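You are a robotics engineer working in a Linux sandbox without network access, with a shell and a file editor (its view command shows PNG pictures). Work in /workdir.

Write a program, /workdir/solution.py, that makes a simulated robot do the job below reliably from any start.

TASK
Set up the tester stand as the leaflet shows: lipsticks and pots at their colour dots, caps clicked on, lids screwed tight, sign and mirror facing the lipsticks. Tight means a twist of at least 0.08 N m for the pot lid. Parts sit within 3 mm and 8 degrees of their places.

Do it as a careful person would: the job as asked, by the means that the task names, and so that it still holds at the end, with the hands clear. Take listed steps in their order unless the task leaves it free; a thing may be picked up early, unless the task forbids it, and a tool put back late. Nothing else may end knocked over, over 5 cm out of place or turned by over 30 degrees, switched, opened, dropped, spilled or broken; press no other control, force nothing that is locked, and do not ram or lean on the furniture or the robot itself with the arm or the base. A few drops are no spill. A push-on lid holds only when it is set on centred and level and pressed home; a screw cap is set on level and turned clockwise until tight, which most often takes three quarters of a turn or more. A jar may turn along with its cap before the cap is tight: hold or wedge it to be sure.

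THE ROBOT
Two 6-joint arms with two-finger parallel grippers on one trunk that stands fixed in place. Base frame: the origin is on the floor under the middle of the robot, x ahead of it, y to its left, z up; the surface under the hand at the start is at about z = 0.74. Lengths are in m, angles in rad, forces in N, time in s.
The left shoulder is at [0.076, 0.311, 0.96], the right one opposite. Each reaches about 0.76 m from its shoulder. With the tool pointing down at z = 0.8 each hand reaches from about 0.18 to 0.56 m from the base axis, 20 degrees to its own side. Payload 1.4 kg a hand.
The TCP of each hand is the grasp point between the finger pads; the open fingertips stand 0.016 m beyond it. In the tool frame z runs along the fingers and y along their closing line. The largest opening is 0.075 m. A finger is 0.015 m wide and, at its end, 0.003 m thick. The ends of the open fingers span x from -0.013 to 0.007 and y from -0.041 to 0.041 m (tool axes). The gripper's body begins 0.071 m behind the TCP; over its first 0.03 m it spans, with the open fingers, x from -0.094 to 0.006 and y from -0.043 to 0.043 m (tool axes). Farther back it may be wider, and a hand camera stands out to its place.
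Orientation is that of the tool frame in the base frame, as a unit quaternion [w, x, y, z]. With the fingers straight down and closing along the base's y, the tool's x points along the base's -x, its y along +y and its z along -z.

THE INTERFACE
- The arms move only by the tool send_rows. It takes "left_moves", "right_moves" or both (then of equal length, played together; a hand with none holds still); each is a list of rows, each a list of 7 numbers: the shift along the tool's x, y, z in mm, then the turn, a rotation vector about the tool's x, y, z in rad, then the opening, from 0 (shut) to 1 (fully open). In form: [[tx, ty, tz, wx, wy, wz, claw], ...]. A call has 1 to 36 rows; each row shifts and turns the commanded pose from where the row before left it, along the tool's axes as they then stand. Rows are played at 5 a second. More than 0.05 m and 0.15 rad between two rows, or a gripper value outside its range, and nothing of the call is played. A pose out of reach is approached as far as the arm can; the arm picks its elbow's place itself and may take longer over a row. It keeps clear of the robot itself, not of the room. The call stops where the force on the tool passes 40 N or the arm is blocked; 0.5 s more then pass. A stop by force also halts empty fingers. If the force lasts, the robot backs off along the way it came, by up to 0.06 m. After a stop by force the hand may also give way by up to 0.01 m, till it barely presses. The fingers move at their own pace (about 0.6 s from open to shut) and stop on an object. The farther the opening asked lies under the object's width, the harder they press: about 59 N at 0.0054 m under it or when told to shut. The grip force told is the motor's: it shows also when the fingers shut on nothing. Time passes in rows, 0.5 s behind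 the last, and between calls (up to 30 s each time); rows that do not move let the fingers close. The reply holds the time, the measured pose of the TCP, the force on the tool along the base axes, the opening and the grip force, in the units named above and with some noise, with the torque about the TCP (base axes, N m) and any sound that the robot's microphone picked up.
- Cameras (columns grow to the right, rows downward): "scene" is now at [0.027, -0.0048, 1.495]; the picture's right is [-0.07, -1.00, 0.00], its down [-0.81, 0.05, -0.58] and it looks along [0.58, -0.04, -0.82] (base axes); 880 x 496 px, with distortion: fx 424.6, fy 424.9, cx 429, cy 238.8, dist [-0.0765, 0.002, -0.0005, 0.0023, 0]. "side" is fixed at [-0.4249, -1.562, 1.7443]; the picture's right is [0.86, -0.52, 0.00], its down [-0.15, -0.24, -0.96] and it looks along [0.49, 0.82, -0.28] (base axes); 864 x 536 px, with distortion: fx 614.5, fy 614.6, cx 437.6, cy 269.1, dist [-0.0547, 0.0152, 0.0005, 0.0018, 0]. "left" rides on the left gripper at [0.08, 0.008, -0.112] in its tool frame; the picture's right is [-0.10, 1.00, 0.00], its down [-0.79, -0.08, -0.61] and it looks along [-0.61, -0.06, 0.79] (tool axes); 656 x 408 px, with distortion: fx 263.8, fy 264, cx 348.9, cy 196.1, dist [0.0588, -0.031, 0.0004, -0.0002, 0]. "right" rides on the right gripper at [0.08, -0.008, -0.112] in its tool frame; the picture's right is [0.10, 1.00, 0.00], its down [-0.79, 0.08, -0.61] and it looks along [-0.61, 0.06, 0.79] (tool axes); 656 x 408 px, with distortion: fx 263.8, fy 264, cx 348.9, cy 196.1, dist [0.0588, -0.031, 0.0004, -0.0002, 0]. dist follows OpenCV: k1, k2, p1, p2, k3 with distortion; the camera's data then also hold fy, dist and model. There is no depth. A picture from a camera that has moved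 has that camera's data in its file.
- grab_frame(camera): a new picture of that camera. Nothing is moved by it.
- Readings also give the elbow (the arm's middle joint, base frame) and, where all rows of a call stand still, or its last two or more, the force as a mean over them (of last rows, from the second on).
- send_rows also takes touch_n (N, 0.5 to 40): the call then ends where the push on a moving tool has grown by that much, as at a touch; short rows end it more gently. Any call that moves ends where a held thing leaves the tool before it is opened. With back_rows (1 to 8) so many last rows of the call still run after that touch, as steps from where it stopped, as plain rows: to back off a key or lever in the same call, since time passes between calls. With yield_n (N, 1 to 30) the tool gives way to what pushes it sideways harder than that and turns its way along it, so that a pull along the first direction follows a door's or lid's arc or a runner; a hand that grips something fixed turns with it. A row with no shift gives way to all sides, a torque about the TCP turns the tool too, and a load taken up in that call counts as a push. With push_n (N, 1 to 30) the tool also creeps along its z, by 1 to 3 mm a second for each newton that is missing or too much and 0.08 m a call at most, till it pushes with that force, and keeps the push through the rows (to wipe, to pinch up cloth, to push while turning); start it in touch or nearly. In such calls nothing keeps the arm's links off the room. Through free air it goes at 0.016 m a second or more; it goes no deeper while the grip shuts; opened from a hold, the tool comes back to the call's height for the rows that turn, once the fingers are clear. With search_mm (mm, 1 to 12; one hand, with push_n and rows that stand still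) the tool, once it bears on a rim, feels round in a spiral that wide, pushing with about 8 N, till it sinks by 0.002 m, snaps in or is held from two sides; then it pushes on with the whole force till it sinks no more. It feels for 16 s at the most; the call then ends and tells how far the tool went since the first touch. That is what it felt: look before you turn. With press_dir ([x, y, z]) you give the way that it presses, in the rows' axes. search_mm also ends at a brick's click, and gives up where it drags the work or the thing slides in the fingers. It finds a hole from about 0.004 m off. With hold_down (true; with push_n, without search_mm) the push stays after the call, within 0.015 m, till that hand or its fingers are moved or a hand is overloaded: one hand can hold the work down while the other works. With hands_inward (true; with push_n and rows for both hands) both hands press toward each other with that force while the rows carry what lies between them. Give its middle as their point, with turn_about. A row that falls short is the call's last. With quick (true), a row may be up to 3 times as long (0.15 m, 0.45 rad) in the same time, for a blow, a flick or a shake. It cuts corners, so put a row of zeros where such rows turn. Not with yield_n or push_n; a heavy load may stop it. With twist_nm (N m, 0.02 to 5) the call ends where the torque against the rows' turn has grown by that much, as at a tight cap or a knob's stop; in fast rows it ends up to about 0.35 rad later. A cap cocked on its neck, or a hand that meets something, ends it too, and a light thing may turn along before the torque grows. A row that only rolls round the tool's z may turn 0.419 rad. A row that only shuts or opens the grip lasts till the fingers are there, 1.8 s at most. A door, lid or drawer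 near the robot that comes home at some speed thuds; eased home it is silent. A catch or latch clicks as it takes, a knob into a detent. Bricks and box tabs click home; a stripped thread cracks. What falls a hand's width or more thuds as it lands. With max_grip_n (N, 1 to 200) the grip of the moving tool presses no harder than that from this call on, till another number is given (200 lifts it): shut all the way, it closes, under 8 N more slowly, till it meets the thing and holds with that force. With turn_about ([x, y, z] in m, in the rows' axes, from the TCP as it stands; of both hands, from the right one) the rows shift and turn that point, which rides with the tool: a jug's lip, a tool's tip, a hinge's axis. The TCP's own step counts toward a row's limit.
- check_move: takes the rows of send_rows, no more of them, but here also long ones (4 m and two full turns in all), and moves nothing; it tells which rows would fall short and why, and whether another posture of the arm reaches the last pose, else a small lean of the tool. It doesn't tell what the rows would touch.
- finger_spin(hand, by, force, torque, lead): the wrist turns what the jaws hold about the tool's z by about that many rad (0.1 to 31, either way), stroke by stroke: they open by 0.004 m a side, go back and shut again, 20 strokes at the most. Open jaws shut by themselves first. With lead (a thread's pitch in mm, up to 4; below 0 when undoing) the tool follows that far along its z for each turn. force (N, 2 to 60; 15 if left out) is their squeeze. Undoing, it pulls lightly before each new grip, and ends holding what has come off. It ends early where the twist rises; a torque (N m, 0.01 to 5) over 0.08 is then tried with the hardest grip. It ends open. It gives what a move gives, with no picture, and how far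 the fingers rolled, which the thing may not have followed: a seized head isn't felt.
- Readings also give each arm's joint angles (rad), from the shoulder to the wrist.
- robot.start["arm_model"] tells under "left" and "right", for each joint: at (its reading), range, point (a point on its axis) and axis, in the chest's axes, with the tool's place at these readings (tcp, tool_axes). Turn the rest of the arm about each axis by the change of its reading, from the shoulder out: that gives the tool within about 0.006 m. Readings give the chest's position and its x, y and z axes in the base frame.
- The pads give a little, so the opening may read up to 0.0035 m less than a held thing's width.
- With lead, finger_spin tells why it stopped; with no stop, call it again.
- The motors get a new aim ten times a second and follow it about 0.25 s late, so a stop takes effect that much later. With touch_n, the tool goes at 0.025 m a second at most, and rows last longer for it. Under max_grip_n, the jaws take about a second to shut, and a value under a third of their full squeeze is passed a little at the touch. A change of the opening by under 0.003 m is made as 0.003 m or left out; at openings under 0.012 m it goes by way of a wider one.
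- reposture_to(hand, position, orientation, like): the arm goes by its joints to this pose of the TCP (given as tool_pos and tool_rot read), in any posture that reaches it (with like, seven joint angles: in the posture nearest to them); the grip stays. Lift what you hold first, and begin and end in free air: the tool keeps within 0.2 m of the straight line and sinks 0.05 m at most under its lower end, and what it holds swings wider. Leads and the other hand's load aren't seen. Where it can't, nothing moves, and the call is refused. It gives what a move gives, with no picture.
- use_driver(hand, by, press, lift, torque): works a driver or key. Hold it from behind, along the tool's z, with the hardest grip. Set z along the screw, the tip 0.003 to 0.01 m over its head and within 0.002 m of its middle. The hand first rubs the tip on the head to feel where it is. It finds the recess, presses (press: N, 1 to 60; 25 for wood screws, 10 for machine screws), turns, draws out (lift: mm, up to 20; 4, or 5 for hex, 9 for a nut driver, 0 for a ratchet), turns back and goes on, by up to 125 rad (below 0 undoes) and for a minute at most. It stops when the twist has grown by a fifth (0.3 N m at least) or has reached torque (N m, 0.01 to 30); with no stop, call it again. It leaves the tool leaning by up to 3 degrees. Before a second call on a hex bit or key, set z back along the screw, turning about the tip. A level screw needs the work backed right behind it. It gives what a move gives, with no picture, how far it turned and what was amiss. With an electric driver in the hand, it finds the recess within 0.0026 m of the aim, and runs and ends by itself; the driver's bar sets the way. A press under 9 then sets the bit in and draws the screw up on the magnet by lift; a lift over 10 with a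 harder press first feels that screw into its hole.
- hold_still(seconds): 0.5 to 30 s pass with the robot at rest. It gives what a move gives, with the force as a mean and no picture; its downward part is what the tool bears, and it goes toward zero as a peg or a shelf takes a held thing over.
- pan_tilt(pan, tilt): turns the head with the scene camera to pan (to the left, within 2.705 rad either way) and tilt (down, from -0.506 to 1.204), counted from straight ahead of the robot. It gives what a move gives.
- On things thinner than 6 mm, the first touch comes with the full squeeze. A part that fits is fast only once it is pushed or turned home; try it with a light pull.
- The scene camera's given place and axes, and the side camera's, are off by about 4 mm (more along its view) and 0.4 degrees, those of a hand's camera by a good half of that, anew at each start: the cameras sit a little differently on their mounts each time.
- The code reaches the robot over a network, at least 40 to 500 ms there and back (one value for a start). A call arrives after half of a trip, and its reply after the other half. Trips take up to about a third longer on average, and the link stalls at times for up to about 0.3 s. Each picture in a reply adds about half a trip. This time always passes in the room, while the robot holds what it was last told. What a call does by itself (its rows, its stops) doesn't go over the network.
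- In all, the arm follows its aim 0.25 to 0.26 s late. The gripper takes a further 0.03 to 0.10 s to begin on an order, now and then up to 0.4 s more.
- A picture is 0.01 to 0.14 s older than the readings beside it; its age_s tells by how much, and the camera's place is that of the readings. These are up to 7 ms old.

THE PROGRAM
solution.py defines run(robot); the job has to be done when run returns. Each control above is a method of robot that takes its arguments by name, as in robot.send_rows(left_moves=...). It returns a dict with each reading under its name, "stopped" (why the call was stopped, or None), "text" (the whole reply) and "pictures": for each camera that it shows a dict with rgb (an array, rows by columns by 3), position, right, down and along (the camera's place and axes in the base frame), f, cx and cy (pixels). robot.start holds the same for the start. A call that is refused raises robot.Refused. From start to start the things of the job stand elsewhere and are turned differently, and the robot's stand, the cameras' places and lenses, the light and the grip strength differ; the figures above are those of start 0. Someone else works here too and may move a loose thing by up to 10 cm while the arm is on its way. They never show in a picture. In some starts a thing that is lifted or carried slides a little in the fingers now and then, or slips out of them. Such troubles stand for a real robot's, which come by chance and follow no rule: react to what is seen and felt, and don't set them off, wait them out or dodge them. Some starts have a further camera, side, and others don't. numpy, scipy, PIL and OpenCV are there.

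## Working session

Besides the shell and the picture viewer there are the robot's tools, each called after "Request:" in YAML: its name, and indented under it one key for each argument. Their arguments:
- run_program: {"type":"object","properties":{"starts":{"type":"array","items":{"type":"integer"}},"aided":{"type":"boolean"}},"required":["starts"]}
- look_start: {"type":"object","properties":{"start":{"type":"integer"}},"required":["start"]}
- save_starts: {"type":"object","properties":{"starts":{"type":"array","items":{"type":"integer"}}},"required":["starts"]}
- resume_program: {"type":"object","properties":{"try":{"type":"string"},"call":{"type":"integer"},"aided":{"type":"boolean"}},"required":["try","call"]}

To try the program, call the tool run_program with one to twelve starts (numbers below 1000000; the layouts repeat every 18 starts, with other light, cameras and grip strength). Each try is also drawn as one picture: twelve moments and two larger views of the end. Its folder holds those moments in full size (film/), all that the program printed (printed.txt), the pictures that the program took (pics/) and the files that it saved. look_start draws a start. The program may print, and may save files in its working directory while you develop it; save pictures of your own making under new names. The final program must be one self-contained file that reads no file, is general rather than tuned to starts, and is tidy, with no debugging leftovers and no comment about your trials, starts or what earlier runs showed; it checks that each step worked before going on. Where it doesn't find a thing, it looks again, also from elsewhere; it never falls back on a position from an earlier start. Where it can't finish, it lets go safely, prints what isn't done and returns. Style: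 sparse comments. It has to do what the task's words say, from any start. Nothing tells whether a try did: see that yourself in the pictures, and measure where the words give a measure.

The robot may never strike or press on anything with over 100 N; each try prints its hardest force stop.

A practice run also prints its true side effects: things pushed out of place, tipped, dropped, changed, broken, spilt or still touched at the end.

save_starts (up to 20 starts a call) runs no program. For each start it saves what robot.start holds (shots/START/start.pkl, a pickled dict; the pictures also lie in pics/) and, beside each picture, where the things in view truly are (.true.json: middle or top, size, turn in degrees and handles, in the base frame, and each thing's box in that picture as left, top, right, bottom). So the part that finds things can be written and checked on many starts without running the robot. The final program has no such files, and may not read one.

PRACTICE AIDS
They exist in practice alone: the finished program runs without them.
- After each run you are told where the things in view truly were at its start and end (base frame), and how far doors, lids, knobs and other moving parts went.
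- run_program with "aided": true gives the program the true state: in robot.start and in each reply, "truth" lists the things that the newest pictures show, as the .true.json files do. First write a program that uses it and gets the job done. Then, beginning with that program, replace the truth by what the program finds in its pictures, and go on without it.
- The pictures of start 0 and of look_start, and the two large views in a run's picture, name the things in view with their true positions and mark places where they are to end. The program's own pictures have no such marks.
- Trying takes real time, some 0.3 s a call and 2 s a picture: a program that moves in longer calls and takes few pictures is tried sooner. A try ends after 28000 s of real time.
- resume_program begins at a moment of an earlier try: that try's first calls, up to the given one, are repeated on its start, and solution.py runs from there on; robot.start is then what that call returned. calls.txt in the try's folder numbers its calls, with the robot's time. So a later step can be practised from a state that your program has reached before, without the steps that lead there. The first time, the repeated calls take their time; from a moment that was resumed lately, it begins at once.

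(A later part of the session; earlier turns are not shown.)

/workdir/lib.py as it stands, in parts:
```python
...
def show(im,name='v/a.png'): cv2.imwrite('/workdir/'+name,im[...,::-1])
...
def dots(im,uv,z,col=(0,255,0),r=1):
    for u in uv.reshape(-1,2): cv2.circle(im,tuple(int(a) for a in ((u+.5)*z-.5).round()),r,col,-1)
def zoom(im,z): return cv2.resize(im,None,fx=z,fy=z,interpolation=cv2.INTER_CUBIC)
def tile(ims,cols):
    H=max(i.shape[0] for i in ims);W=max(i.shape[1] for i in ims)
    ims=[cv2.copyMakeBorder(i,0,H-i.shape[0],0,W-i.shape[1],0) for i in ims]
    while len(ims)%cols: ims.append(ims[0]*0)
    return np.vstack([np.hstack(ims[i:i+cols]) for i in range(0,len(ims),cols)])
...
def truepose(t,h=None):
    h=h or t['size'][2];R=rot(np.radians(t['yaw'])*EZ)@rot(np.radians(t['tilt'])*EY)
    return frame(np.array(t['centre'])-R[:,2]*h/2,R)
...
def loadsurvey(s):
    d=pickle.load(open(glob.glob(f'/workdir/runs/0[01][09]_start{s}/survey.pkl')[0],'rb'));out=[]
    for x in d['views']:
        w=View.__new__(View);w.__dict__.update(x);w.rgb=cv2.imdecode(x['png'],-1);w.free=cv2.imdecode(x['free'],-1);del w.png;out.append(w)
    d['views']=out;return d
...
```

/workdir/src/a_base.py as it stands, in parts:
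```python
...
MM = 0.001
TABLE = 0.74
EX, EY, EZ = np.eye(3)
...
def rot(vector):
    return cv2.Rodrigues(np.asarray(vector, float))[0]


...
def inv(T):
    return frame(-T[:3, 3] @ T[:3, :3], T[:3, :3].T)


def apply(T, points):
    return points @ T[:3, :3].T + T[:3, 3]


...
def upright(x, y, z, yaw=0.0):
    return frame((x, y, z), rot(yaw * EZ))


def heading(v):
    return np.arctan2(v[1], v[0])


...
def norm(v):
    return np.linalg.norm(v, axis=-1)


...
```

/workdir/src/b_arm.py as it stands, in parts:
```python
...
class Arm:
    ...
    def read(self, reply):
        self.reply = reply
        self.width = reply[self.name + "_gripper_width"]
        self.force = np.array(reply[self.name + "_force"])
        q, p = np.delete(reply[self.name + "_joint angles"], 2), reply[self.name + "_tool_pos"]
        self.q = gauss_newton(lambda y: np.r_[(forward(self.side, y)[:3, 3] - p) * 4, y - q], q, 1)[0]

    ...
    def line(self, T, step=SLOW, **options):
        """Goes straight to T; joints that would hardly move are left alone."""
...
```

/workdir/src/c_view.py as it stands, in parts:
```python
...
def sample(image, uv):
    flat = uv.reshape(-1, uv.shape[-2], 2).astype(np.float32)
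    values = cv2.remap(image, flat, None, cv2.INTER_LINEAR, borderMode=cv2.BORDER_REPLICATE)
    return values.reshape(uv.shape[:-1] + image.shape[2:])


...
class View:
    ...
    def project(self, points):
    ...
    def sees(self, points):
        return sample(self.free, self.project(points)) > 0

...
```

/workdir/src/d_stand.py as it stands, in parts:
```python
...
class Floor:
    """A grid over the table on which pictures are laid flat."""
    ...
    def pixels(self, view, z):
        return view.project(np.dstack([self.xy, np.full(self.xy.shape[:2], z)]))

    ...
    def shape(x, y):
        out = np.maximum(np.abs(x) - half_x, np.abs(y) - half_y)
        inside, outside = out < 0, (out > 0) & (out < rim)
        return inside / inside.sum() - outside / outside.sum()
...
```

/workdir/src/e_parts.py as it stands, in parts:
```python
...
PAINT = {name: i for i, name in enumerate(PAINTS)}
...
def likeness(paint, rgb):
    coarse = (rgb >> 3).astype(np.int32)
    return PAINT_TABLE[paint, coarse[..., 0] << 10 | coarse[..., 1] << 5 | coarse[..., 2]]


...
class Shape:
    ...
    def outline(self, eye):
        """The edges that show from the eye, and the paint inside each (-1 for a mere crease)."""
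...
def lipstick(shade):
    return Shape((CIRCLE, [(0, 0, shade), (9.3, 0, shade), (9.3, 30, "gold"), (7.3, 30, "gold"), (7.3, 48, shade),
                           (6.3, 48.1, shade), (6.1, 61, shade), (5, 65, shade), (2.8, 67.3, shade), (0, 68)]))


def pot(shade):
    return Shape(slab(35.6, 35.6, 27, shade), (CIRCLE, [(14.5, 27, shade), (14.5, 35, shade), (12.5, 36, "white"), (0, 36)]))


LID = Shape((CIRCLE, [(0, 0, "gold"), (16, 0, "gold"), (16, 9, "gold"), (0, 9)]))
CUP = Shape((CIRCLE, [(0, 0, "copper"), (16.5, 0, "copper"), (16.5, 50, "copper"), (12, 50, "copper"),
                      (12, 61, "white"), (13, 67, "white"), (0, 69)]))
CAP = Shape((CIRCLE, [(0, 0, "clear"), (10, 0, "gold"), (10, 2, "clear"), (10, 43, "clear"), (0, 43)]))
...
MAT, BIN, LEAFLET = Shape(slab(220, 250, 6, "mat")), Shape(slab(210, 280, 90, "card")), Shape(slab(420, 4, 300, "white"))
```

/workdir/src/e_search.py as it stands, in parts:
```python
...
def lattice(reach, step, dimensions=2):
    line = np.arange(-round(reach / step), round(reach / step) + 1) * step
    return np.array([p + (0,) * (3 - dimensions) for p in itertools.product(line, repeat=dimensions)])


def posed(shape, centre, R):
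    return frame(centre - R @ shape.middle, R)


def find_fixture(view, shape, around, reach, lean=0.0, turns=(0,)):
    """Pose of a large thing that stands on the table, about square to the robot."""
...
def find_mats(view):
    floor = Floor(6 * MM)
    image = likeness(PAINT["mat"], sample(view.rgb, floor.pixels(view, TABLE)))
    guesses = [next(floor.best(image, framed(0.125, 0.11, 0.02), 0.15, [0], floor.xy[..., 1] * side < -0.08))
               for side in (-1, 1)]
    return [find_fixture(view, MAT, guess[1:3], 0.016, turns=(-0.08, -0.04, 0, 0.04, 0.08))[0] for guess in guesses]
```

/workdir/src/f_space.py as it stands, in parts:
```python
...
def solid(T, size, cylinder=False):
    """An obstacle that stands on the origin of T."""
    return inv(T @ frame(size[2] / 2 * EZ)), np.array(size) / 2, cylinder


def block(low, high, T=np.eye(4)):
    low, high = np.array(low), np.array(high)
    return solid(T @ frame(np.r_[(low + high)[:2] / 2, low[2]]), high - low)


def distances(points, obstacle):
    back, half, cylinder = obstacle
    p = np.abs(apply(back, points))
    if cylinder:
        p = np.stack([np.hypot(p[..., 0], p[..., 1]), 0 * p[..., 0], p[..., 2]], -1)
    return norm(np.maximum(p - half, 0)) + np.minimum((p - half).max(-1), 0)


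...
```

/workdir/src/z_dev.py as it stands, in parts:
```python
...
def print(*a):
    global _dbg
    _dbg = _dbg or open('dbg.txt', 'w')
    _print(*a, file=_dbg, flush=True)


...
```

```bash
cd /workdir; cat > t5.py <<'E'
from lib import *
for s in range(18):
    d=loadsurvey(s)
    o=[]
    for t in d['truth']:
        if (t['tilt']>0 and t['name']!='lipstick cap') or (t['name']=='lipstick cap' and t['tilt'] not in (0,90)): o.append((t['name'].split()[-1],t['centre'],t['tilt']))
    print(s,len(d['truth']),len(d['views']),o)
E
python t5.py; python -c "
from lib import *
d=loadsurvey(0)
show(tile([v.rgb for v in d['views'][7:13]],3))"
```

```text
0 16 13 []
1 16 13 []
2 16 13 []
3 16 13 [('cup', [0.671, -0.221, 0.757], 90)]
4 16 13 [('pot', [0.498, -0.241, 0.762], 9), ('cap', [0.611, 0.229, 0.756], 89), ('cap', [0.564, 0.13, 0.756], 89)]
5 16 13 [('cup', [0.73, -0.338, 0.757], 90)]
6 16 13 []
7 16 13 []
8 16 13 [('lipstick', [0.498, 0.049, 0.761], 68), ('cup', [0.742, -0.342, 0.757], 90), ('cap', [0.599, 0.23, 0.756], 89)]
9 16 13 []
10 16 13 [('cap', [0.573, 0.209, 0.756], 89), ('cap', [0.619, 0.074, 0.755], 103)]
11 16 13 [('lipstick', [0.341, 0.36, 0.749], 90), ('cup', [0.69, -0.353, 0.757], 90)]
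12 16 13 []
13 16 13 [('lipstick', [0.395, 0.244, 0.749], 90), ('lipstick', [0.392, 0.195, 0.749], 90)]
14 16 13 [('lipstick', [0.443, 0.261, 0.778], 18), ('cup', [0.721, -0.38, 0.757], 90), ('cap', [0.6, 0.195, 0.756], 89)]
15 16 13 []
16 16 13 [('cup', [0.721, -0.268, 0.774], 50)]
17 16 13 [('lipstick', [0.399, 0.369, 0.749], 90), ('cup', [0.722, -0.22, 0.757], 90)]
```

View /workdir/v/a.png

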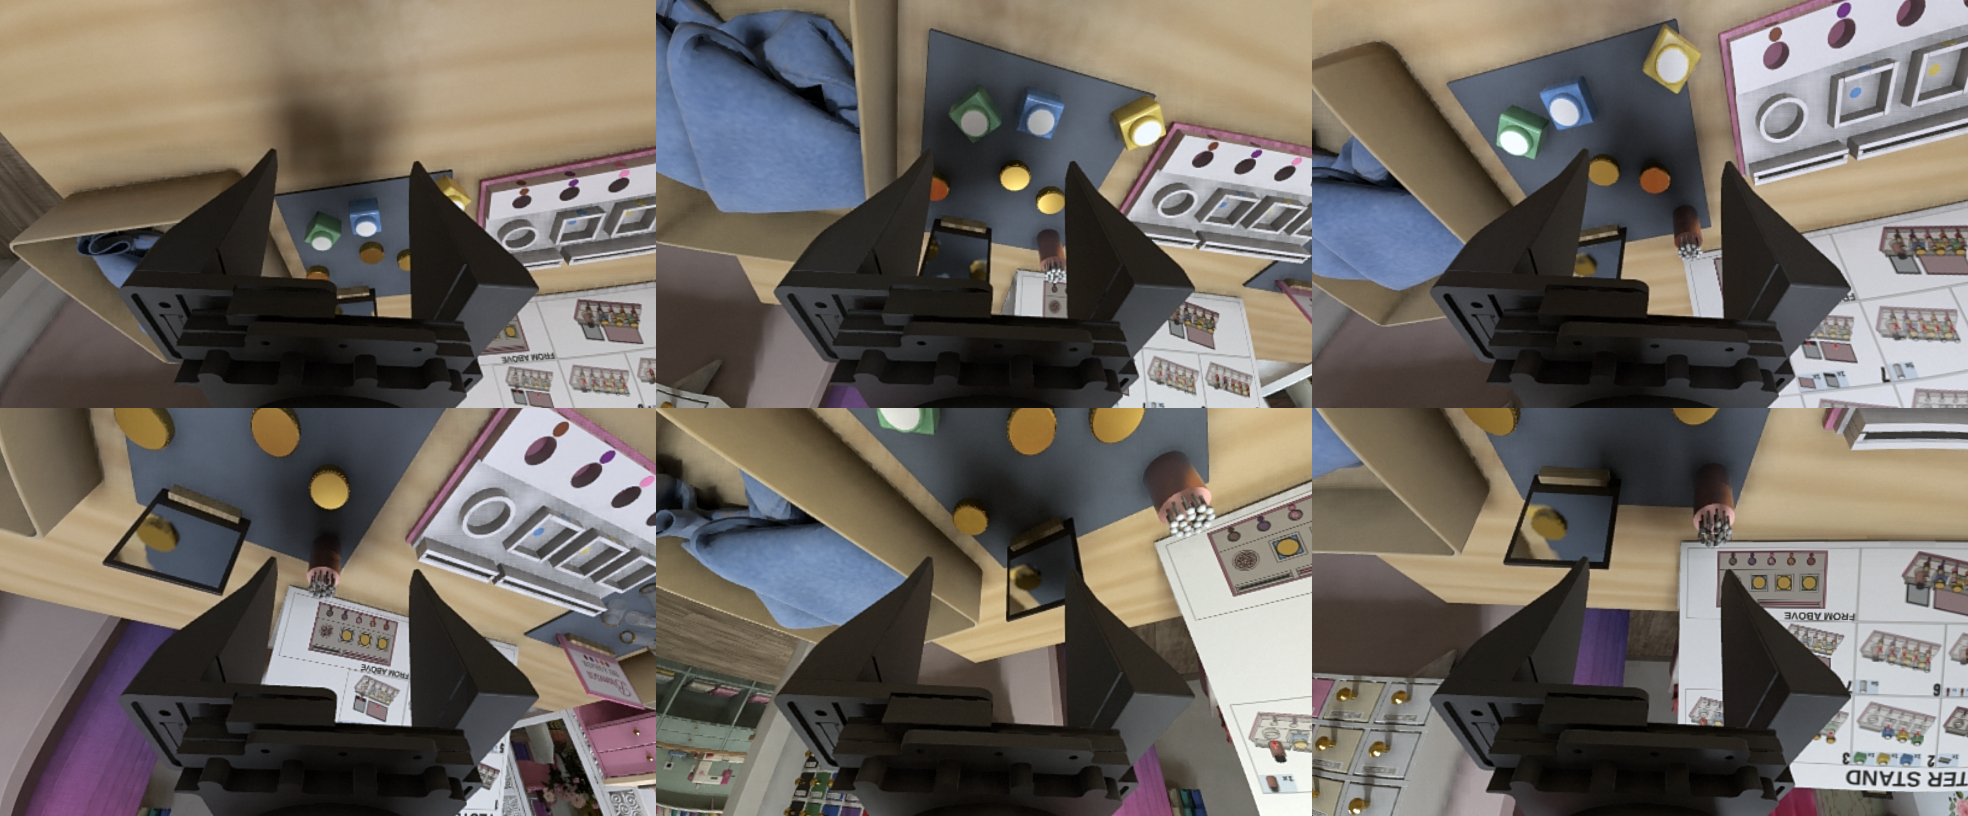

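```bash
cd /workdir; cat >> src/e_search.py <<'E'


def level(mats, points):
    """Height of the table or the mat under the points."""
    on = [(np.abs(apply(inv(mat), points)[..., :2]) < MAT.size[:2] / 2 + 2 * MM).all(-1) for mat in mats]
    return TABLE + MAT.size[2] * np.any(on, 0)


class Clues:
    """Maps of the table, at several heights, of where the views agree on each paint."""

    HEIGHTS = (0.012, 0.026, 0.042)

    def __init__(self, views):
        self.floor = Floor(4 * MM)
        paints = [*range(PAINT["white"] + 1), PAINT["clear"]]
        total, count = np.zeros((2, len(self.HEIGHTS), len(PAINT), *self.floor.xy.shape[:2]), np.float32)
        disc = cv2.getStructuringElement(cv2.MORPH_ELLIPSE, (9, 9))
        for view, (k, height) in itertools.product(views, enumerate(self.HEIGHTS)):
            uv = self.floor.pixels(view, TABLE + height)
            rgb, free = sample(view.rgb, uv), np.float32(sample(view.free, uv))
            far = norm(self.floor.xy - view.T[:2, 3]) / (view.T[2, 3] - TABLE)
            weight = cv2.GaussianBlur(free, (0, 0), 1.3) / (1 + far ** 4)
            for paint in paints:
                image = likeness(paint, rgb)
                if paint == PAINT["clear"]:
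                    blue = np.float32(np.where(free, rgb[..., 2], 255))
                    image = np.minimum(cv2.morphologyEx(blue, cv2.MORPH_TOPHAT, disc) / (0.2 * blue + 1), 1)
                total[k, paint] += weight * np.log(cv2.GaussianBlur(image * free, (0, 0), 1.3) + 0.08)
                count[k, paint] += weight
        self.maps = np.exp((total + 0.3 * np.log(0.08)) / (count + 0.3)) - 0.08

    def spots(self, paint, partner, allowed, count):
        """The likeliest places of a thing of this paint that has the partner paint close by."""
        near = cv2.dilate(self.maps[:, PAINT[partner]].max(0), np.ones((11, 11)))
        score = self.maps[:, PAINT[paint]].max(0) * (near + 0.05) ** 0.5 * allowed
        for _ in range(count):
            at = np.unravel_index(score.argmax(), score.shape)
            yield self.floor.xy[at], score[at]
            score[norm(self.floor.xy - self.floor.xy[at]) < 0.022] = 0


def best_views(views, point, count):
    around = point + lattice(0.02, 0.02)
    merit = [view.sees(around).mean() ** 2 * view.f[0] / (norm(point - view.T[:3, 3]) + 0.15)
             * ((point - view.T[:3, 3]) @ view.T[:3, 2] > 0.05) for view in views]
    return [views[i] for i in np.argsort(merit)[::-1][:count] if merit[i] > 0]


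def attitude(bearing, tilt, spin=0.0):
    return rot(bearing * EZ) @ rot(tilt * EY) @ rot(spin * EZ)


def climb(shape, views, mats, centre, angles, steps):
    """Improves the place of a resting thing, then each of its angles, in ever smaller steps."""
    def best(angles, reach, step):
        R, centres = attitude(*angles), centre + lattice(reach, step)
        centres[:, 2] = level(mats, centre) + shape.height(R)
        scores = shape.score(views, R, centres, step / 2)
        return scores.max(), centres[scores.argmax()], angles

    for step in steps:
        score, centre, angles = best(angles, 2 * step, step)
        free = [1] + [0] * bool(angles[1] or not shape.round) + [2] * bool(angles[1] and not shape.round)
        for k in free[::-1]:
            for sign in (-1, 1):
                for _ in range(3):
                    option = best(angles + sign * np.eye(3)[k] * step * 70, step, step)
                    if option[0] < score + 0.004:
                        break
                    score, centre, angles = option
    return score, centre, angles


def search(shape, views, mats, xy, tilts, reach=0.012):
    """The score and the pose of the shape, resting in its best way near xy."""
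    centre = np.r_[xy, TABLE + 0.02]
    views, options = best_views(views, centre, 5), []
    if not views:
        return 0.0, None
    for tilt in np.radians(tilts):
        square = abs(np.sin(tilt)) < 0.01
        bearings = [0] if square and shape.round else np.arange(0, 90, 15) if square else np.arange(0, 360, 30)
        for bearing in np.radians(bearings):
            R = attitude(bearing, tilt)
            centres = lattice(reach + 0.3 * shape.size[2] * abs(np.sin(tilt)), 0.004) + centre
            centres[:, 2] = level(mats, centres) + shape.height(R)
            scores = shape.score(views[:3], R, centres, 0.002)
            options.append((scores.max(), centres[scores.argmax()], np.array([bearing, tilt, 0])))
    options.sort(key=lambda option: -option[0])
    found = [climb(shape, views, mats, *option[1:], (0.002,)) for option in options[:3] if option[0] > options[0][0] - 0.08]
    score, centre, angles = climb(shape, views, mats, *max(found, key=lambda option: option[0])[1:], (0.001,))
    return score, posed(shape, centre, attitude(*angles))
E
cat > t6.py <<'E'
from lib import *
NAMES=['stand','red','orange','pink','purple','brown','green','yellow','blue','cup','sign','mirror']+['cap']*4
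def gauge(d):
    t=d['truth'][0];return d['stand']@inv(upright(*t['centre'][:2],TABLE,np.radians(t['yaw'])))
if __name__=='__main__':
  for s in map(int,sys.argv[1:]):
    d=loadsurvey(s);G=gauge(d);t0=time.time()
    C=Clues(d['views']);print(s,'clues',round(time.time()-t0,1))
    P=np.dstack([C.floor.xy,C.floor.xy[...,0]*0+TABLE])
    allowed=(np.abs(apply(inv(d['stand']),P)[...,:2])>(.138,.073)).any(-1)&(P[...,0]<.78)
    tr={}
    for n,t in zip(NAMES,d['truth']): tr.setdefault(n,[]).append(apply(G,np.array(t['centre']))[:2])
    for n,p,q,c in [(x,x,'gold',4) for x in NAMES[1:6]]+[(x,x,'white',2) for x in NAMES[6:9]]+[('cup','copper','white',4),('cap','clear','gold',9),('lid','gold','gold',9)]:
        o=[]
        for xy,sc in C.spots(p,q,allowed,c):
            e=min(norm(xy-t) for t in tr[n]) if n in tr else 1
            o.append(f"{sc:.2f}"+(f"[{e*1e3:.0f}]" if e<.04 else ''))
        print('  ',n,*o)
E
python t6.py 0 8 13 16
```

```text
0 clues 0.9
   red 0.22[12] 0.08 0.07[33] 0.07[13]
   orange 0.36[27] 0.31[4] 0.25 0.22[19]
   pink 0.15[11] 0.09 0.09 0.08
   purple 0.24[16] 0.10[39] 0.10 0.09
   brown 0.29 0.28 0.28[9] 0.23
   green 0.54[12] 0.46[15]
   yellow 0.35[10] 0.27[20]
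   blue 0.57[5] 0.40[17]
   cup 0.33[38] 0.28[14] 0.25 0.20
   cap 0.55 0.52 0.52[30] 0.50 0.49 0.46 0.45 0.44 0.44
   lid 0.45 0.42 0.41 0.39 0.37 0.36 0.36 0.36 0.29
8 clues 0.7
   red 0.27[11] 0.13[33] 0.11[13] 0.08
   orange 0.33 0.30 0.28 0.27
   pink 0.34[18] 0.13[38] 0.12 0.12[9]
   purple 0.24[15] 0.11 0.10 0.10
   brown 0.30[8] 0.28 0.27 0.23
   green 0.51[16] 0.44[20]
   yellow 0.45[19] 0.36[16]
   blue 0.52[17] 0.41[21]
   cup 0.24 0.24 0.21 0.21[6]
   cap 0.47 0.47 0.46 0.45 0.44 0.43 0.43 0.42 0.41
   lid 0.60 0.60 0.52 0.50 0.46 0.45 0.41 0.36 0.31
13 clues 0.7
   red 0.22[11] 0.11[14] 0.11[33] 0.08
   orange 0.37[17] 0.31 0.30 0.27[23]
   pink 0.22[9] 0.09 0.09 0.09
   purple 0.23[14] 0.10 0.10 0.10
   brown 0.39[20] 0.33 0.30 0.29[24]
   green 0.56[7] 0.53[16]
   yellow 0.38[9] 0.31[20]
   blue 0.56[14] 0.44[17]
   cup 0.36[10] 0.33[33] 0.27 0.21[29]
   cap 0.56 0.52 0.52 0.47 0.46[31] 0.45 0.44 0.43 0.43
   lid 0.53 0.49 0.46 0.43 0.42 0.34 0.32 0.31 0.30
16 clues 0.6
   red 0.20[12] 0.09[35] 0.09[14] 0.06
   orange 0.34 0.29[2] 0.23 0.22
   pink 0.21[3] 0.09[25] 0.08 0.08
   purple 0.25[15] 0.14[10] 0.09 0.09
   brown 0.31 0.28[2] 0.23 0.21
   green 0.57[11] 0.43[16]
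   yellow 0.41[15] 0.30[17]
   blue 0.55[16] 0.51[12]
   cup 0.29[16] 0.25[39] 0.22[11] 0.20[14]
   cap 0.58 0.57 0.56 0.51 0.50 0.48 0.45 0.43 0.43
   lid 0.44 0.43 0.42 0.36 0.36 0.34 0.31 0.29 0.28
```

```bash
cd /workdir; cat > t7.py <<'E'
from t6 import *
d=loadsurvey(int(sys.argv[1]));C=Clues(d['views'])
ims=[np.uint8(np.clip(C.maps[:,PAINT[p]].max(0)[::-1,::-1]*400,0,255)) for p in ('orange','brown','gold','copper','white','clear')]
ims=[cv2.cvtColor(zoom(i,2),cv2.COLOR_GRAY2RGB) for i in ims]
show(tile(ims,3))
E
python t7.py 8
```

```text
(no output)
```

View /workdir/v/a.png

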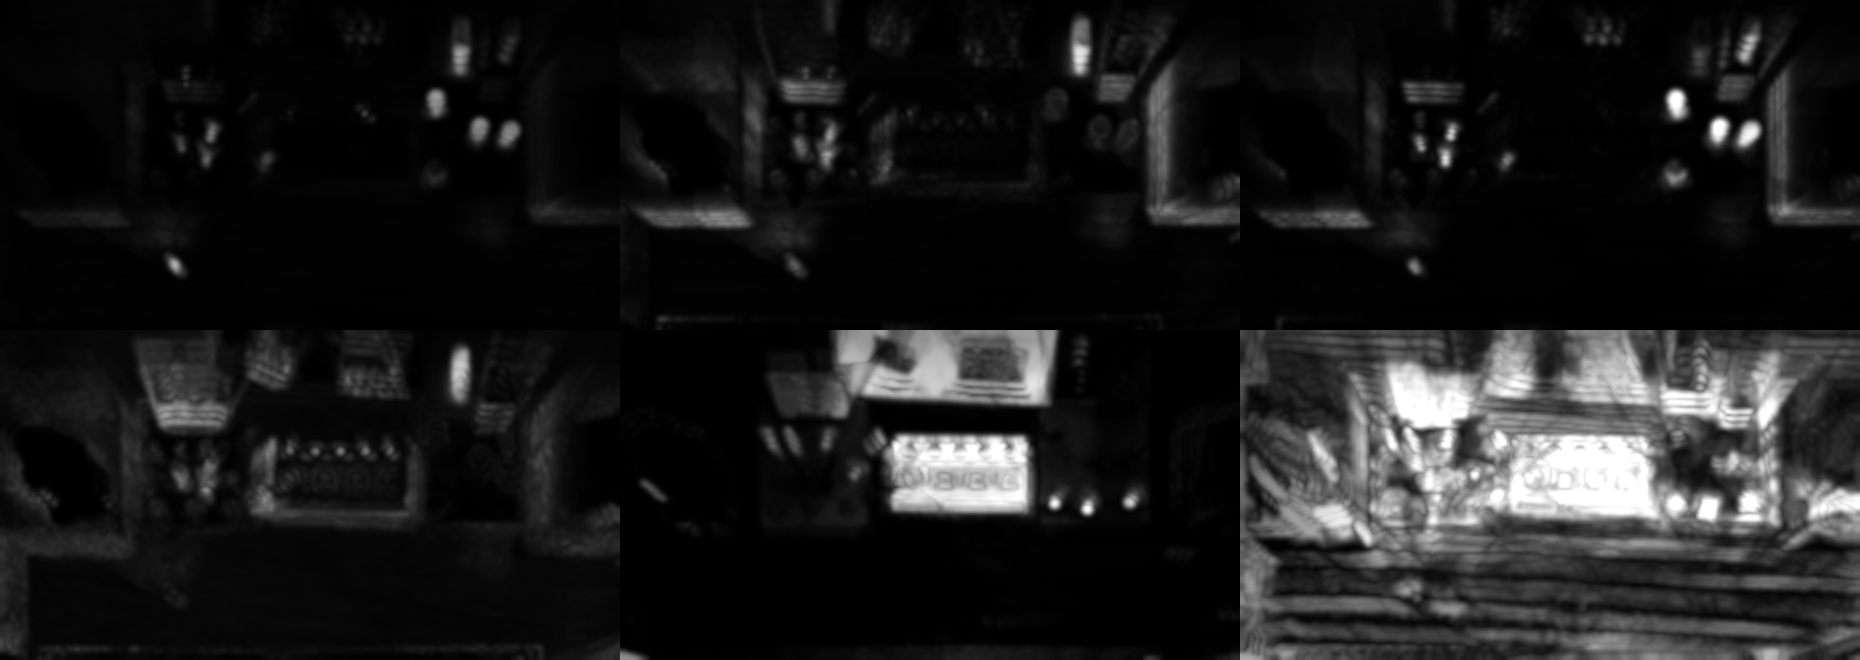

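```bash
cd /workdir; python - <<'E'
p='src/e_search.py';s=open(p).read()
a=s.index('class Clues');b=s.index('def best_views')
s=s[:a]+'''class Clues:
    """Maps of the table, at several heights, of where the views agree on each paint."""

    HEIGHTS = (0.013, 0.027, 0.042)

    def __init__(self, views):
        self.floor = Floor(4 * MM)
        total = np.zeros((len(self.HEIGHTS), len(PAINT), *self.floor.xy.shape[:2]), np.float32)
        count = np.zeros_like(total[:, :1])
        for view, (k, height) in itertools.product(views, enumerate(self.HEIGHTS)):
            uv = self.floor.pixels(view, TABLE + height)
            rgb, free = sample(view.rgb, uv), np.float32(sample(view.free, uv))
            far = norm(self.floor.xy - view.T[:2, 3]) / (view.T[2, 3] - TABLE)
            weight = cv2.GaussianBlur(free, (0, 0), 1.3) / (1 + far ** 4)
            blue = np.log(rgb[..., 2] + np.float32(10))
            sheen = blue - cv2.GaussianBlur(blue * free, (0, 0), 4) / (cv2.GaussianBlur(free, (0, 0), 4) + 0.01)
            for paint in (*range(PAINT["white"] + 1), PAINT["clear"]):
                image = likeness(paint, rgb) if paint != PAINT["clear"] else np.clip(sheen / 0.2 - 0.15, 0, 1)
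                total[k, paint] += weight * np.log(cv2.GaussianBlur(image * free, (0, 0), 1.3) + 0.08)
            count[k] += weight
        self.maps = np.exp((total + 0.3 * np.log(0.08)) / (count + 0.3)) - 0.08

    def spots(self, paint, partner, layers, allowed, count):
        """The likeliest places of a thing of this paint that has the partner paint close by."""
        near = cv2.dilate(self.maps[:, PAINT[partner]].max(0), np.ones((11, 11)))
        score = self.maps[layers, PAINT[paint]].max(0) * (near + 0.02) * allowed
        for _ in range(count):
            at = np.unravel_index(score.argmax(), score.shape)
            yield self.floor.xy[at], score[at]
            score[norm(self.floor.xy - self.floor.xy[at]) < 0.022] = 0


'''+s[b:]
open(p,'w').write(s)
E
cat > t6.py <<'E'
from lib import *
NAMES=['stand','red','orange','pink','purple','brown','green','yellow','blue','cup','sign','mirror']+['cap']*4
def gauge(d):
    t=d['truth'][0];return d['stand']@inv(upright(*t['centre'][:2],TABLE,np.radians(t['yaw'])))
def fixtures(d):
    v=d['views'][0];mats=find_mats(v)
    bins=[find_fixture(v,BIN,m[:2,3]+(-.033,.242*sd),.016)[0] for m,sd in zip(mats,(1,-1))]
    leaf=find_fixture(v,LEAFLET,(mats[0]+mats[1])[:2,3]/2+(.24,0),.07,np.radians(30),(-.08,-.04,0,.04,.08))[0]
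    return mats,bins,leaf
if __name__=='__main__':
  for s in map(int,sys.argv[1:]):
    d=loadsurvey(s);G=gauge(d);t0=time.time()
    C=Clues(d['views']);mats,bins,leaf=fixtures(d);print(s,'clues',round(time.time()-t0,1))
    P=np.dstack([C.floor.xy,C.floor.xy[...,0]*0+TABLE+.01])
    obs=[solid(d['stand'],(.28,.15,.04))]+[solid(b,BIN.size) for b in bins]
    allowed=np.all([distances(P,o)>.004 for o in obs],0)&(P[...,0]<.78)&(P[...,0]>.22)
    tr={}
    for n,t in zip(NAMES,d['truth']): tr.setdefault(n,[]).append(apply(G,np.array(t['centre']))[:2])
    for n,p,q,l,c in [(x,'gold',x,[0,2],5) for x in NAMES[1:6]]+[(x,'white',x,[2],2) for x in NAMES[6:9]]+[('cup','copper','white',[1],4),('cap','clear','clear',[0],20),('lid','gold','gold',[0],6)]:
        o=[]
        for xy,sc in C.spots(p,q,l,allowed,c):
            e=min(norm(xy-t) for t in tr[n]) if n in tr else 1
            o.append(f"{sc*100:.0f}"+(f"[{e*1e3:.0f}]" if e<.03 else ''))
        print('  ',n,*o)
E
python t6.py 0 8 13 16;python t7.py 8
```

```text
0 clues 1.0
   red 14[1] 5[24] 3 3 3
   orange 24[10] 19 18[13] 16 16
   pink 9[3] 4 3 3 3
   purple 15[3] 5[25] 2 2 2
   brown 19 17 16[3] 16 14
   green 39[7] 12
   yellow 27[4] 8
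   blue 44[6] 7
   cup 18 15 14 14
   cap 54[10] 53[13] 52 52 51 51 51 49 49 48[10] 47 47[11] 47 47 46 45 44 44 43 42
   lid 33 28 28 26 25 25
8 clues 0.9
   red 19[5] 10[19] 6 4 4
   orange 28 26 22 22 19
   pink 15[6] 6[18] 5 5 5
   purple 14[3] 5[22] 3 3 2
   brown 21[5] 18 11 10 10
   green 35[6] 4
   yellow 34[3] 9
   blue 42[4] 2
   cup 18 15 12 12
   cap 59 52 51 50 49 49[26] 48[27] 47[19] 47 46[7] 45 45 45 45 43 43 42[24] 42 41 41
   lid 50 49 40 23 22 21
13 clues 0.9
   red 15[2] 5 4[22] 4 3
   orange 24 23[3] 23 19 16
   pink 13[6] 6[18] 4 4 4
   purple 15[3] 5[20] 5 4 3
   brown 25[4] 21 18 16 14
   green 45[6] 3
   yellow 29[0] 6
   blue 43[3] 5
   cup 20[7] 16[30] 14 13
   cap 55[11] 54[17] 54 54 52 52 52 49 49[7] 49 47[6] 46 46 46 45 43 43 42 41 40
   lid 41 38 33 32 26 20
16 clues 0.9
   red 14[3] 5[22] 3 3 3
   orange 25 18 17[4] 16 15
   pink 12[4] 4 4 3[19] 3
   purple 17[5] 10[19] 6 3 2
   brown 21 18[6] 18 12 11
   green 44[3] 8
   yellow 32[3] 5
   blue 44[5] 7
   cup 18[16] 12 12 11
   cap 56 56[3] 52 52 50[26] 49 46 46 45[8] 42 42 41[27] 40 39 39 38 38 38 38 37
   lid 32 31 30 22 22 20
```

View /workdir/v/a.png

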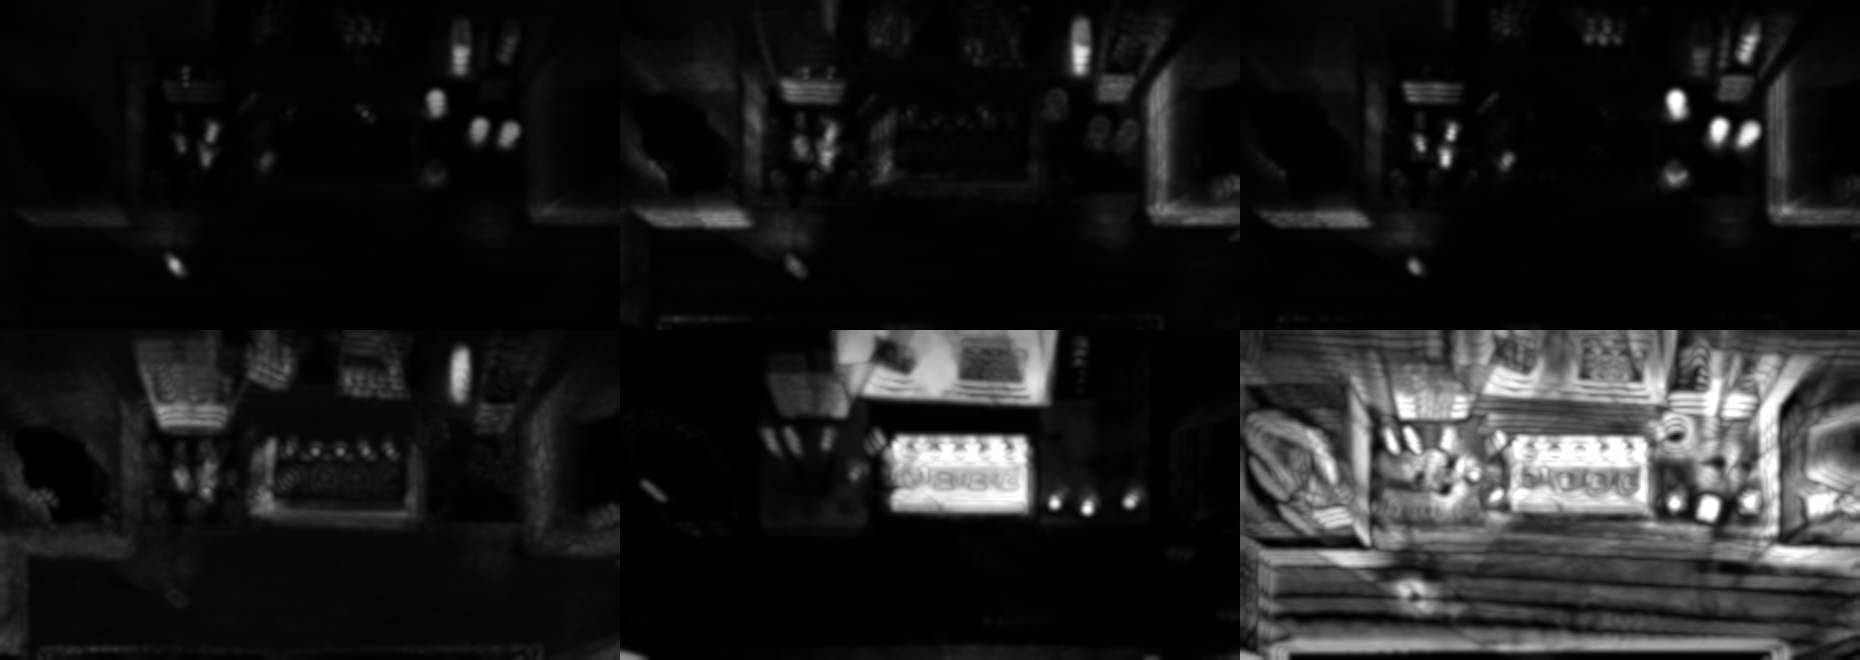

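```bash
cd /workdir; cat > t8.py <<'E'
from t6 import *
SH={**{n:lipstick(n) for n in NAMES[1:6]},**{n:pot(n) for n in NAMES[6:9]},'cup':CUP,'cap':CAP,'lid':LID}
KINDS=[(x,'white',x,[2],2,(0,),1) for x in NAMES[6:9]]+[('lid','gold','gold',[0],6,(0,),3),('cup','copper','copper',[1],5,(0,50,90),1)]+[(x,'gold',x,[0,2],4,(0,30,60,90),1) for x in ('red','pink','purple','orange','brown')]+[('cap','clear','white',[0],16,(0,90,180),5)]
def overlay(v,items,z=2):
    im=zoom(v.rgb,z)
    for sh,T in items:
        e,_=sh.outline(apply(inv(T),v.T[:3,3]));dots(im,v.project(apply(T,e[:,:3])),z,(0,255,0),1)
    return im
if __name__=='__main__':
  res={}
  for s in map(int,sys.argv[1:]):
    d=loadsurvey(s);G=gauge(d);t0=time.time();views=d['views']
    C=Clues(views);mats,bins,leaf=fixtures(d)
    P=np.dstack([C.floor.xy,C.floor.xy[...,0]*0+TABLE+.01])
    obs=[solid(d['stand'],(.28,.15,.04))]+[solid(b,BIN.size) for b in bins]+[block((-.21,-.005,0),(.21,.2,.1),upright(*leaf[:3,3],heading(leaf[:3,0])))]
    tr={}
    for n,t in zip(NAMES,d['truth']): tr.setdefault(n,[]).append(apply(G,np.array(t['centre'])))
    for n,t in zip(NAMES[10:12],d['truth'][10:12]): obs.append(solid(G@truepose(t),t['size']))
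    allowed=np.all([distances(P,o)>.004 for o in obs],0)&(P[...,0]<.78)&(P[...,0]>.22)
    items=[];line=[]
    for n,p,q,l,c,tilts,want in KINDS:
        sh=SH[n];F=[search(sh,views,mats,xy,tilts) for xy,sc in C.spots(p,q,l,allowed,c)]
        F=sorted([f for f in F if f[1] is not None],key=lambda f:-f[0]);K=[]
        for sc,T in F:
            m=apply(T,sh.middle)
            if all(norm(m-apply(U,sh.middle))>.018 for _,U in K): K.append((sc,T))
        o=[]
        for sc,T in K[:want+1]:
            e=min(norm(apply(T,sh.middle)-t) for t in tr[n]) if n in tr else 1
            o.append(f"{sc*100:.0f}"+(f"[{e*1e3:.0f}]" if e<.03 else '')+(f"t{np.degrees(np.arccos(T[2,2])):.0f}" if T[2,2]<.999 else ''))
        for sc,T in K[:want]:
            items.append((n,T));allowed&=distances(P,solid(T,sh.size,sh.round))>.008;allowed&=norm(P[...,:2]-apply(T,sh.middle)[:2])>.012
        line.append(n+' '+' '.join(o))
    print(s,round(time.time()-t0),'|'.join(line),flush=True)
    pickle.dump(items,open(f'v/items{s}.pkl','wb'))
E
(python t8.py 0 2 4 6 8 10 12 14 16 > o1.txt &  python t8.py 1 3 5 7 9 11 13 15 17 > o2.txt; wait); cat o1.txt o2.txt | sort -n
```

```text
0 13 green 58[5] 34|yellow 50[3] 27|blue 62[5] 23t4|lid 54t4 54t4 46t12 28t8|cup 41t90 40[6]t8|red 51[4]t6 37[25]t44|pink 50[3] 24|purple 54[3] 21t60|orange 56[4]t4 23t30|brown 49 49[2]|cap 60t82 50[6]t90 44t90 44t90 42t90 38t86
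1 13 green 67[4] 36t8|yellow 49[2] 19|blue 65[3] 18t8|lid 63 56 53 34t12|cup 41[3]t4 24t106|red 51[1]t4 25t4|pink 47[0] 24|purple 54[2] 21|orange 51[3] 30t30|brown 51[1] 48|cap 51[1]t90 51t90 48t98 47t90 45t90 41t66
2 11 green 61[2]|yellow 52[1] 25|blue 59[1]|lid 54 54t4 53 30t8|cup 41[4] 40[29]t114|red 47[4] 20|pink 43[3] 21|purple 49[4] 20t60|orange 49[17]t38 29|brown 47[2] 46t30|cap 54t82 53[5]t86 49t98 43t82 41[7]t90 40t90
3 11 green 61[4]t4 32|yellow 48[2] 21t16|blue 58[3] 26|lid 59t8 48 46 26t12|cup 50[4]t98 37[24]t50|red 48[6] 24|pink 50[5] 21t4|purple 50[7]t4 20t60|orange 48[7] 26|brown 45[6] 44t4|cap 60[6]t90 51t82 45t82 44t82 42t90 41t82
4 13 green 68[3]|yellow 60[4] 37|blue 68[4] 23|lid 62t8 61t12 59 57|cup 40[3] 36[21]t114|red 56[1]t4 22|pink 50[3] 24|purple 57[1] 20t90|orange 56[3] 28t38|brown 49 48[3]|cap 56t70 52t90 51t90 47t90 46t90 45t90
5 13 green 55[3] 34|yellow 43[1] 25t16|blue 55[2] 18t8|lid 61t4 47t4 41|cup 44[4]t98 20t94|red 31[4]t30 22|pink 28[23]t60 28t60|purple 28[14]t30 18t52|orange 45[3]t4 35|brown 49[2] 38t30|cap 42t66 41[13]t82 40t82 38t82 36t90 34t90
6 13 green 69[4] 35|yellow 55[3] 20|blue 64[3] 22t24|lid 57t8 53t8 52t8 47t16|cup 45[3] 22t50|red 53[0] 25|pink 50[1] 21t60|purple 59[3] 21t60|orange 56[3]t4 31t4|brown 55[2]t4 36t30|cap 64[3]t86 49t98 44t82 44t90 42[4]t90 40t90
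7 13 green 54[4] 36|yellow 52[3] 28|blue 58[5] 22|lid 56 53 53 43t24|cup 44[6]t4 40[22]t114|red 54[2] 36t52|pink 54[1]t4 23|purple 56[2] 23t60|orange 57[2]t4 43t6|brown 56[1]t4 35t30|cap 55[4]t86 47t82 45t90 44t90 42t74 41[5]t82
8 14 green 62[4] 35t8|yellow 54[3] 28|blue 58[4]|lid 63t8 62t8 59t8 29t16|cup 45[2]t90 23t82|red 58[1]t4 26|pink 49[2]t72 21t60|purple 55[2] 22t60|orange 56[2]t4 25t60|brown 55[1] 42t68|cap 60t78 48t82 43t90 43t90 42t82 41t90
9 12 green 60[5]|yellow 49[4] 23t28|blue 61[4] 26|lid 58 52 50 42t8|cup 24t50 23t90|red 52[4]t4 26|pink 50[4]t4 23t60|purple 55[4] 23t60|orange 62[4]t4 36|brown 54[3] 36t30|cap 68[6]t90 56[5]t90 55t90 55t82 52t90 51t90
10 13 green 59[5] 36|yellow 52[3] 21t16|blue 59[4] 22|lid 59 54 54t8 29t8|cup 44[6] 42[30]t114|red 57[3]t4 25|pink 54[2] 22t60|purple 58[3] 24t60|orange 59[2]t4 31t4|brown 56[2]t4 36t30|cap 54t82 54[2]t90 50t90 45t86 42t94 42t90
11 13 green 67[4] 35|yellow 52[5] 19|blue 61[4] 34t32|lid 57 53t20 51 48|cup 28t98 28[9]t90|red 52[5]t4 29t90|pink 52[4] 25|purple 51[5] 20t68|orange 56[4]t90 37|brown 50[3] 33t30|cap 62[6] 56[6]t4 51[14]t16 51t90 46t82 45t94
12 14 green 60[4] 35t4|yellow 52[2] 28|blue 61[4]|lid 60t8 58 46t8 45|cup 47[16]t118 18t90|red 54[1]t4 26|pink 50[1] 22|purple 51[0] 23|orange 54[3]t4 33t6|brown 56[1]t4 26t98|cap 52[5]t78 46t82 44t90 43t90 43t66 41[17]t82
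13 13 green 65[3] 33|yellow 52[3] 19|blue 61[3] 20|lid 60t8 57t12 56t8 41t16|cup 45[4] 37[28]t90|red 55[1]t4 28t90|pink 50[1]t4 23t60|purple 57[1] 22t60|orange 54[1]t90 34t90|brown 57[1]t90 38t56|cap 54t90 48t90 48t90 47t90 47t90 43t102
14 13 green 61[3] 33|yellow 53[2] 22|blue 59[3] 26|lid 64t16 61t16 50t8 45t8|cup 54[2]t90 19t8|red 58[0] 22|pink 45[1] 23|purple 55[2] 23t60|orange 53[3]t18 52[25]t30|brown 54[1] 47t30|cap 53[3]t86 49t62 47t90 43t90 43[18]t90 43t90
15 12 green 67[2]t4 39|yellow 60[2] 39|blue 63[1] 28|lid 60t8 58t4 53 26t4|cup 40[4] 39[25]t114|red 56[3] 37t48|pink 54[3] 27|purple 58[5] 26t60|orange 62[5]t4 38|brown 58[3] 37t60|cap 54t82 48t74 48t90 45t82 44t90 42t90
16 13 green 66[4] 37|yellow 57[3] 26|blue 61[4]|lid 64t4 61 59 31t8|cup 38[4]t50 21t50|red 55[2]t4 25t4|pink 53[1]t4 19t60|purple 58[1]t4 23t60|orange 58[3]t4 31t4|brown 55[1]t4 34t30|cap 48[3]t82 47[3]t82 44t82 42t94 41t82 41t78
17 13 green 62[3]|yellow 55[4] 37|blue 59[4] 19t24|lid 58 49 48t4 31t8|cup 42[2]t98 41[18]t90|red 42[3]t8 21|pink 47[1] 22|purple 48[15]t30 23t60|orange 55[2]t98 36|brown 55[0] 50t90|cap 50t32 50[13]t90 48t90 45t98 42t98 40[5]t90
```

```bash
cd /workdir; cat > t9.py <<'E'
from t8 import *
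ims=[]
for a in sys.argv[1:]:
    s,k=map(int,a.split(':'))
    d=loadsurvey(s);items=pickle.load(open(f'v/items{s}.pkl','rb'))
    im=overlay(d['views'][k],[(SH[n],T) for n,T in items],2 if k==0 else 1.4)
    ims.append(im[200:700,420:1340] if k==0 else im[:500])
show(tile(ims,2))
E
python t9.py 1:0 1:3 8:0 8:3 5:0 5:3
```

```text
(no output)
```

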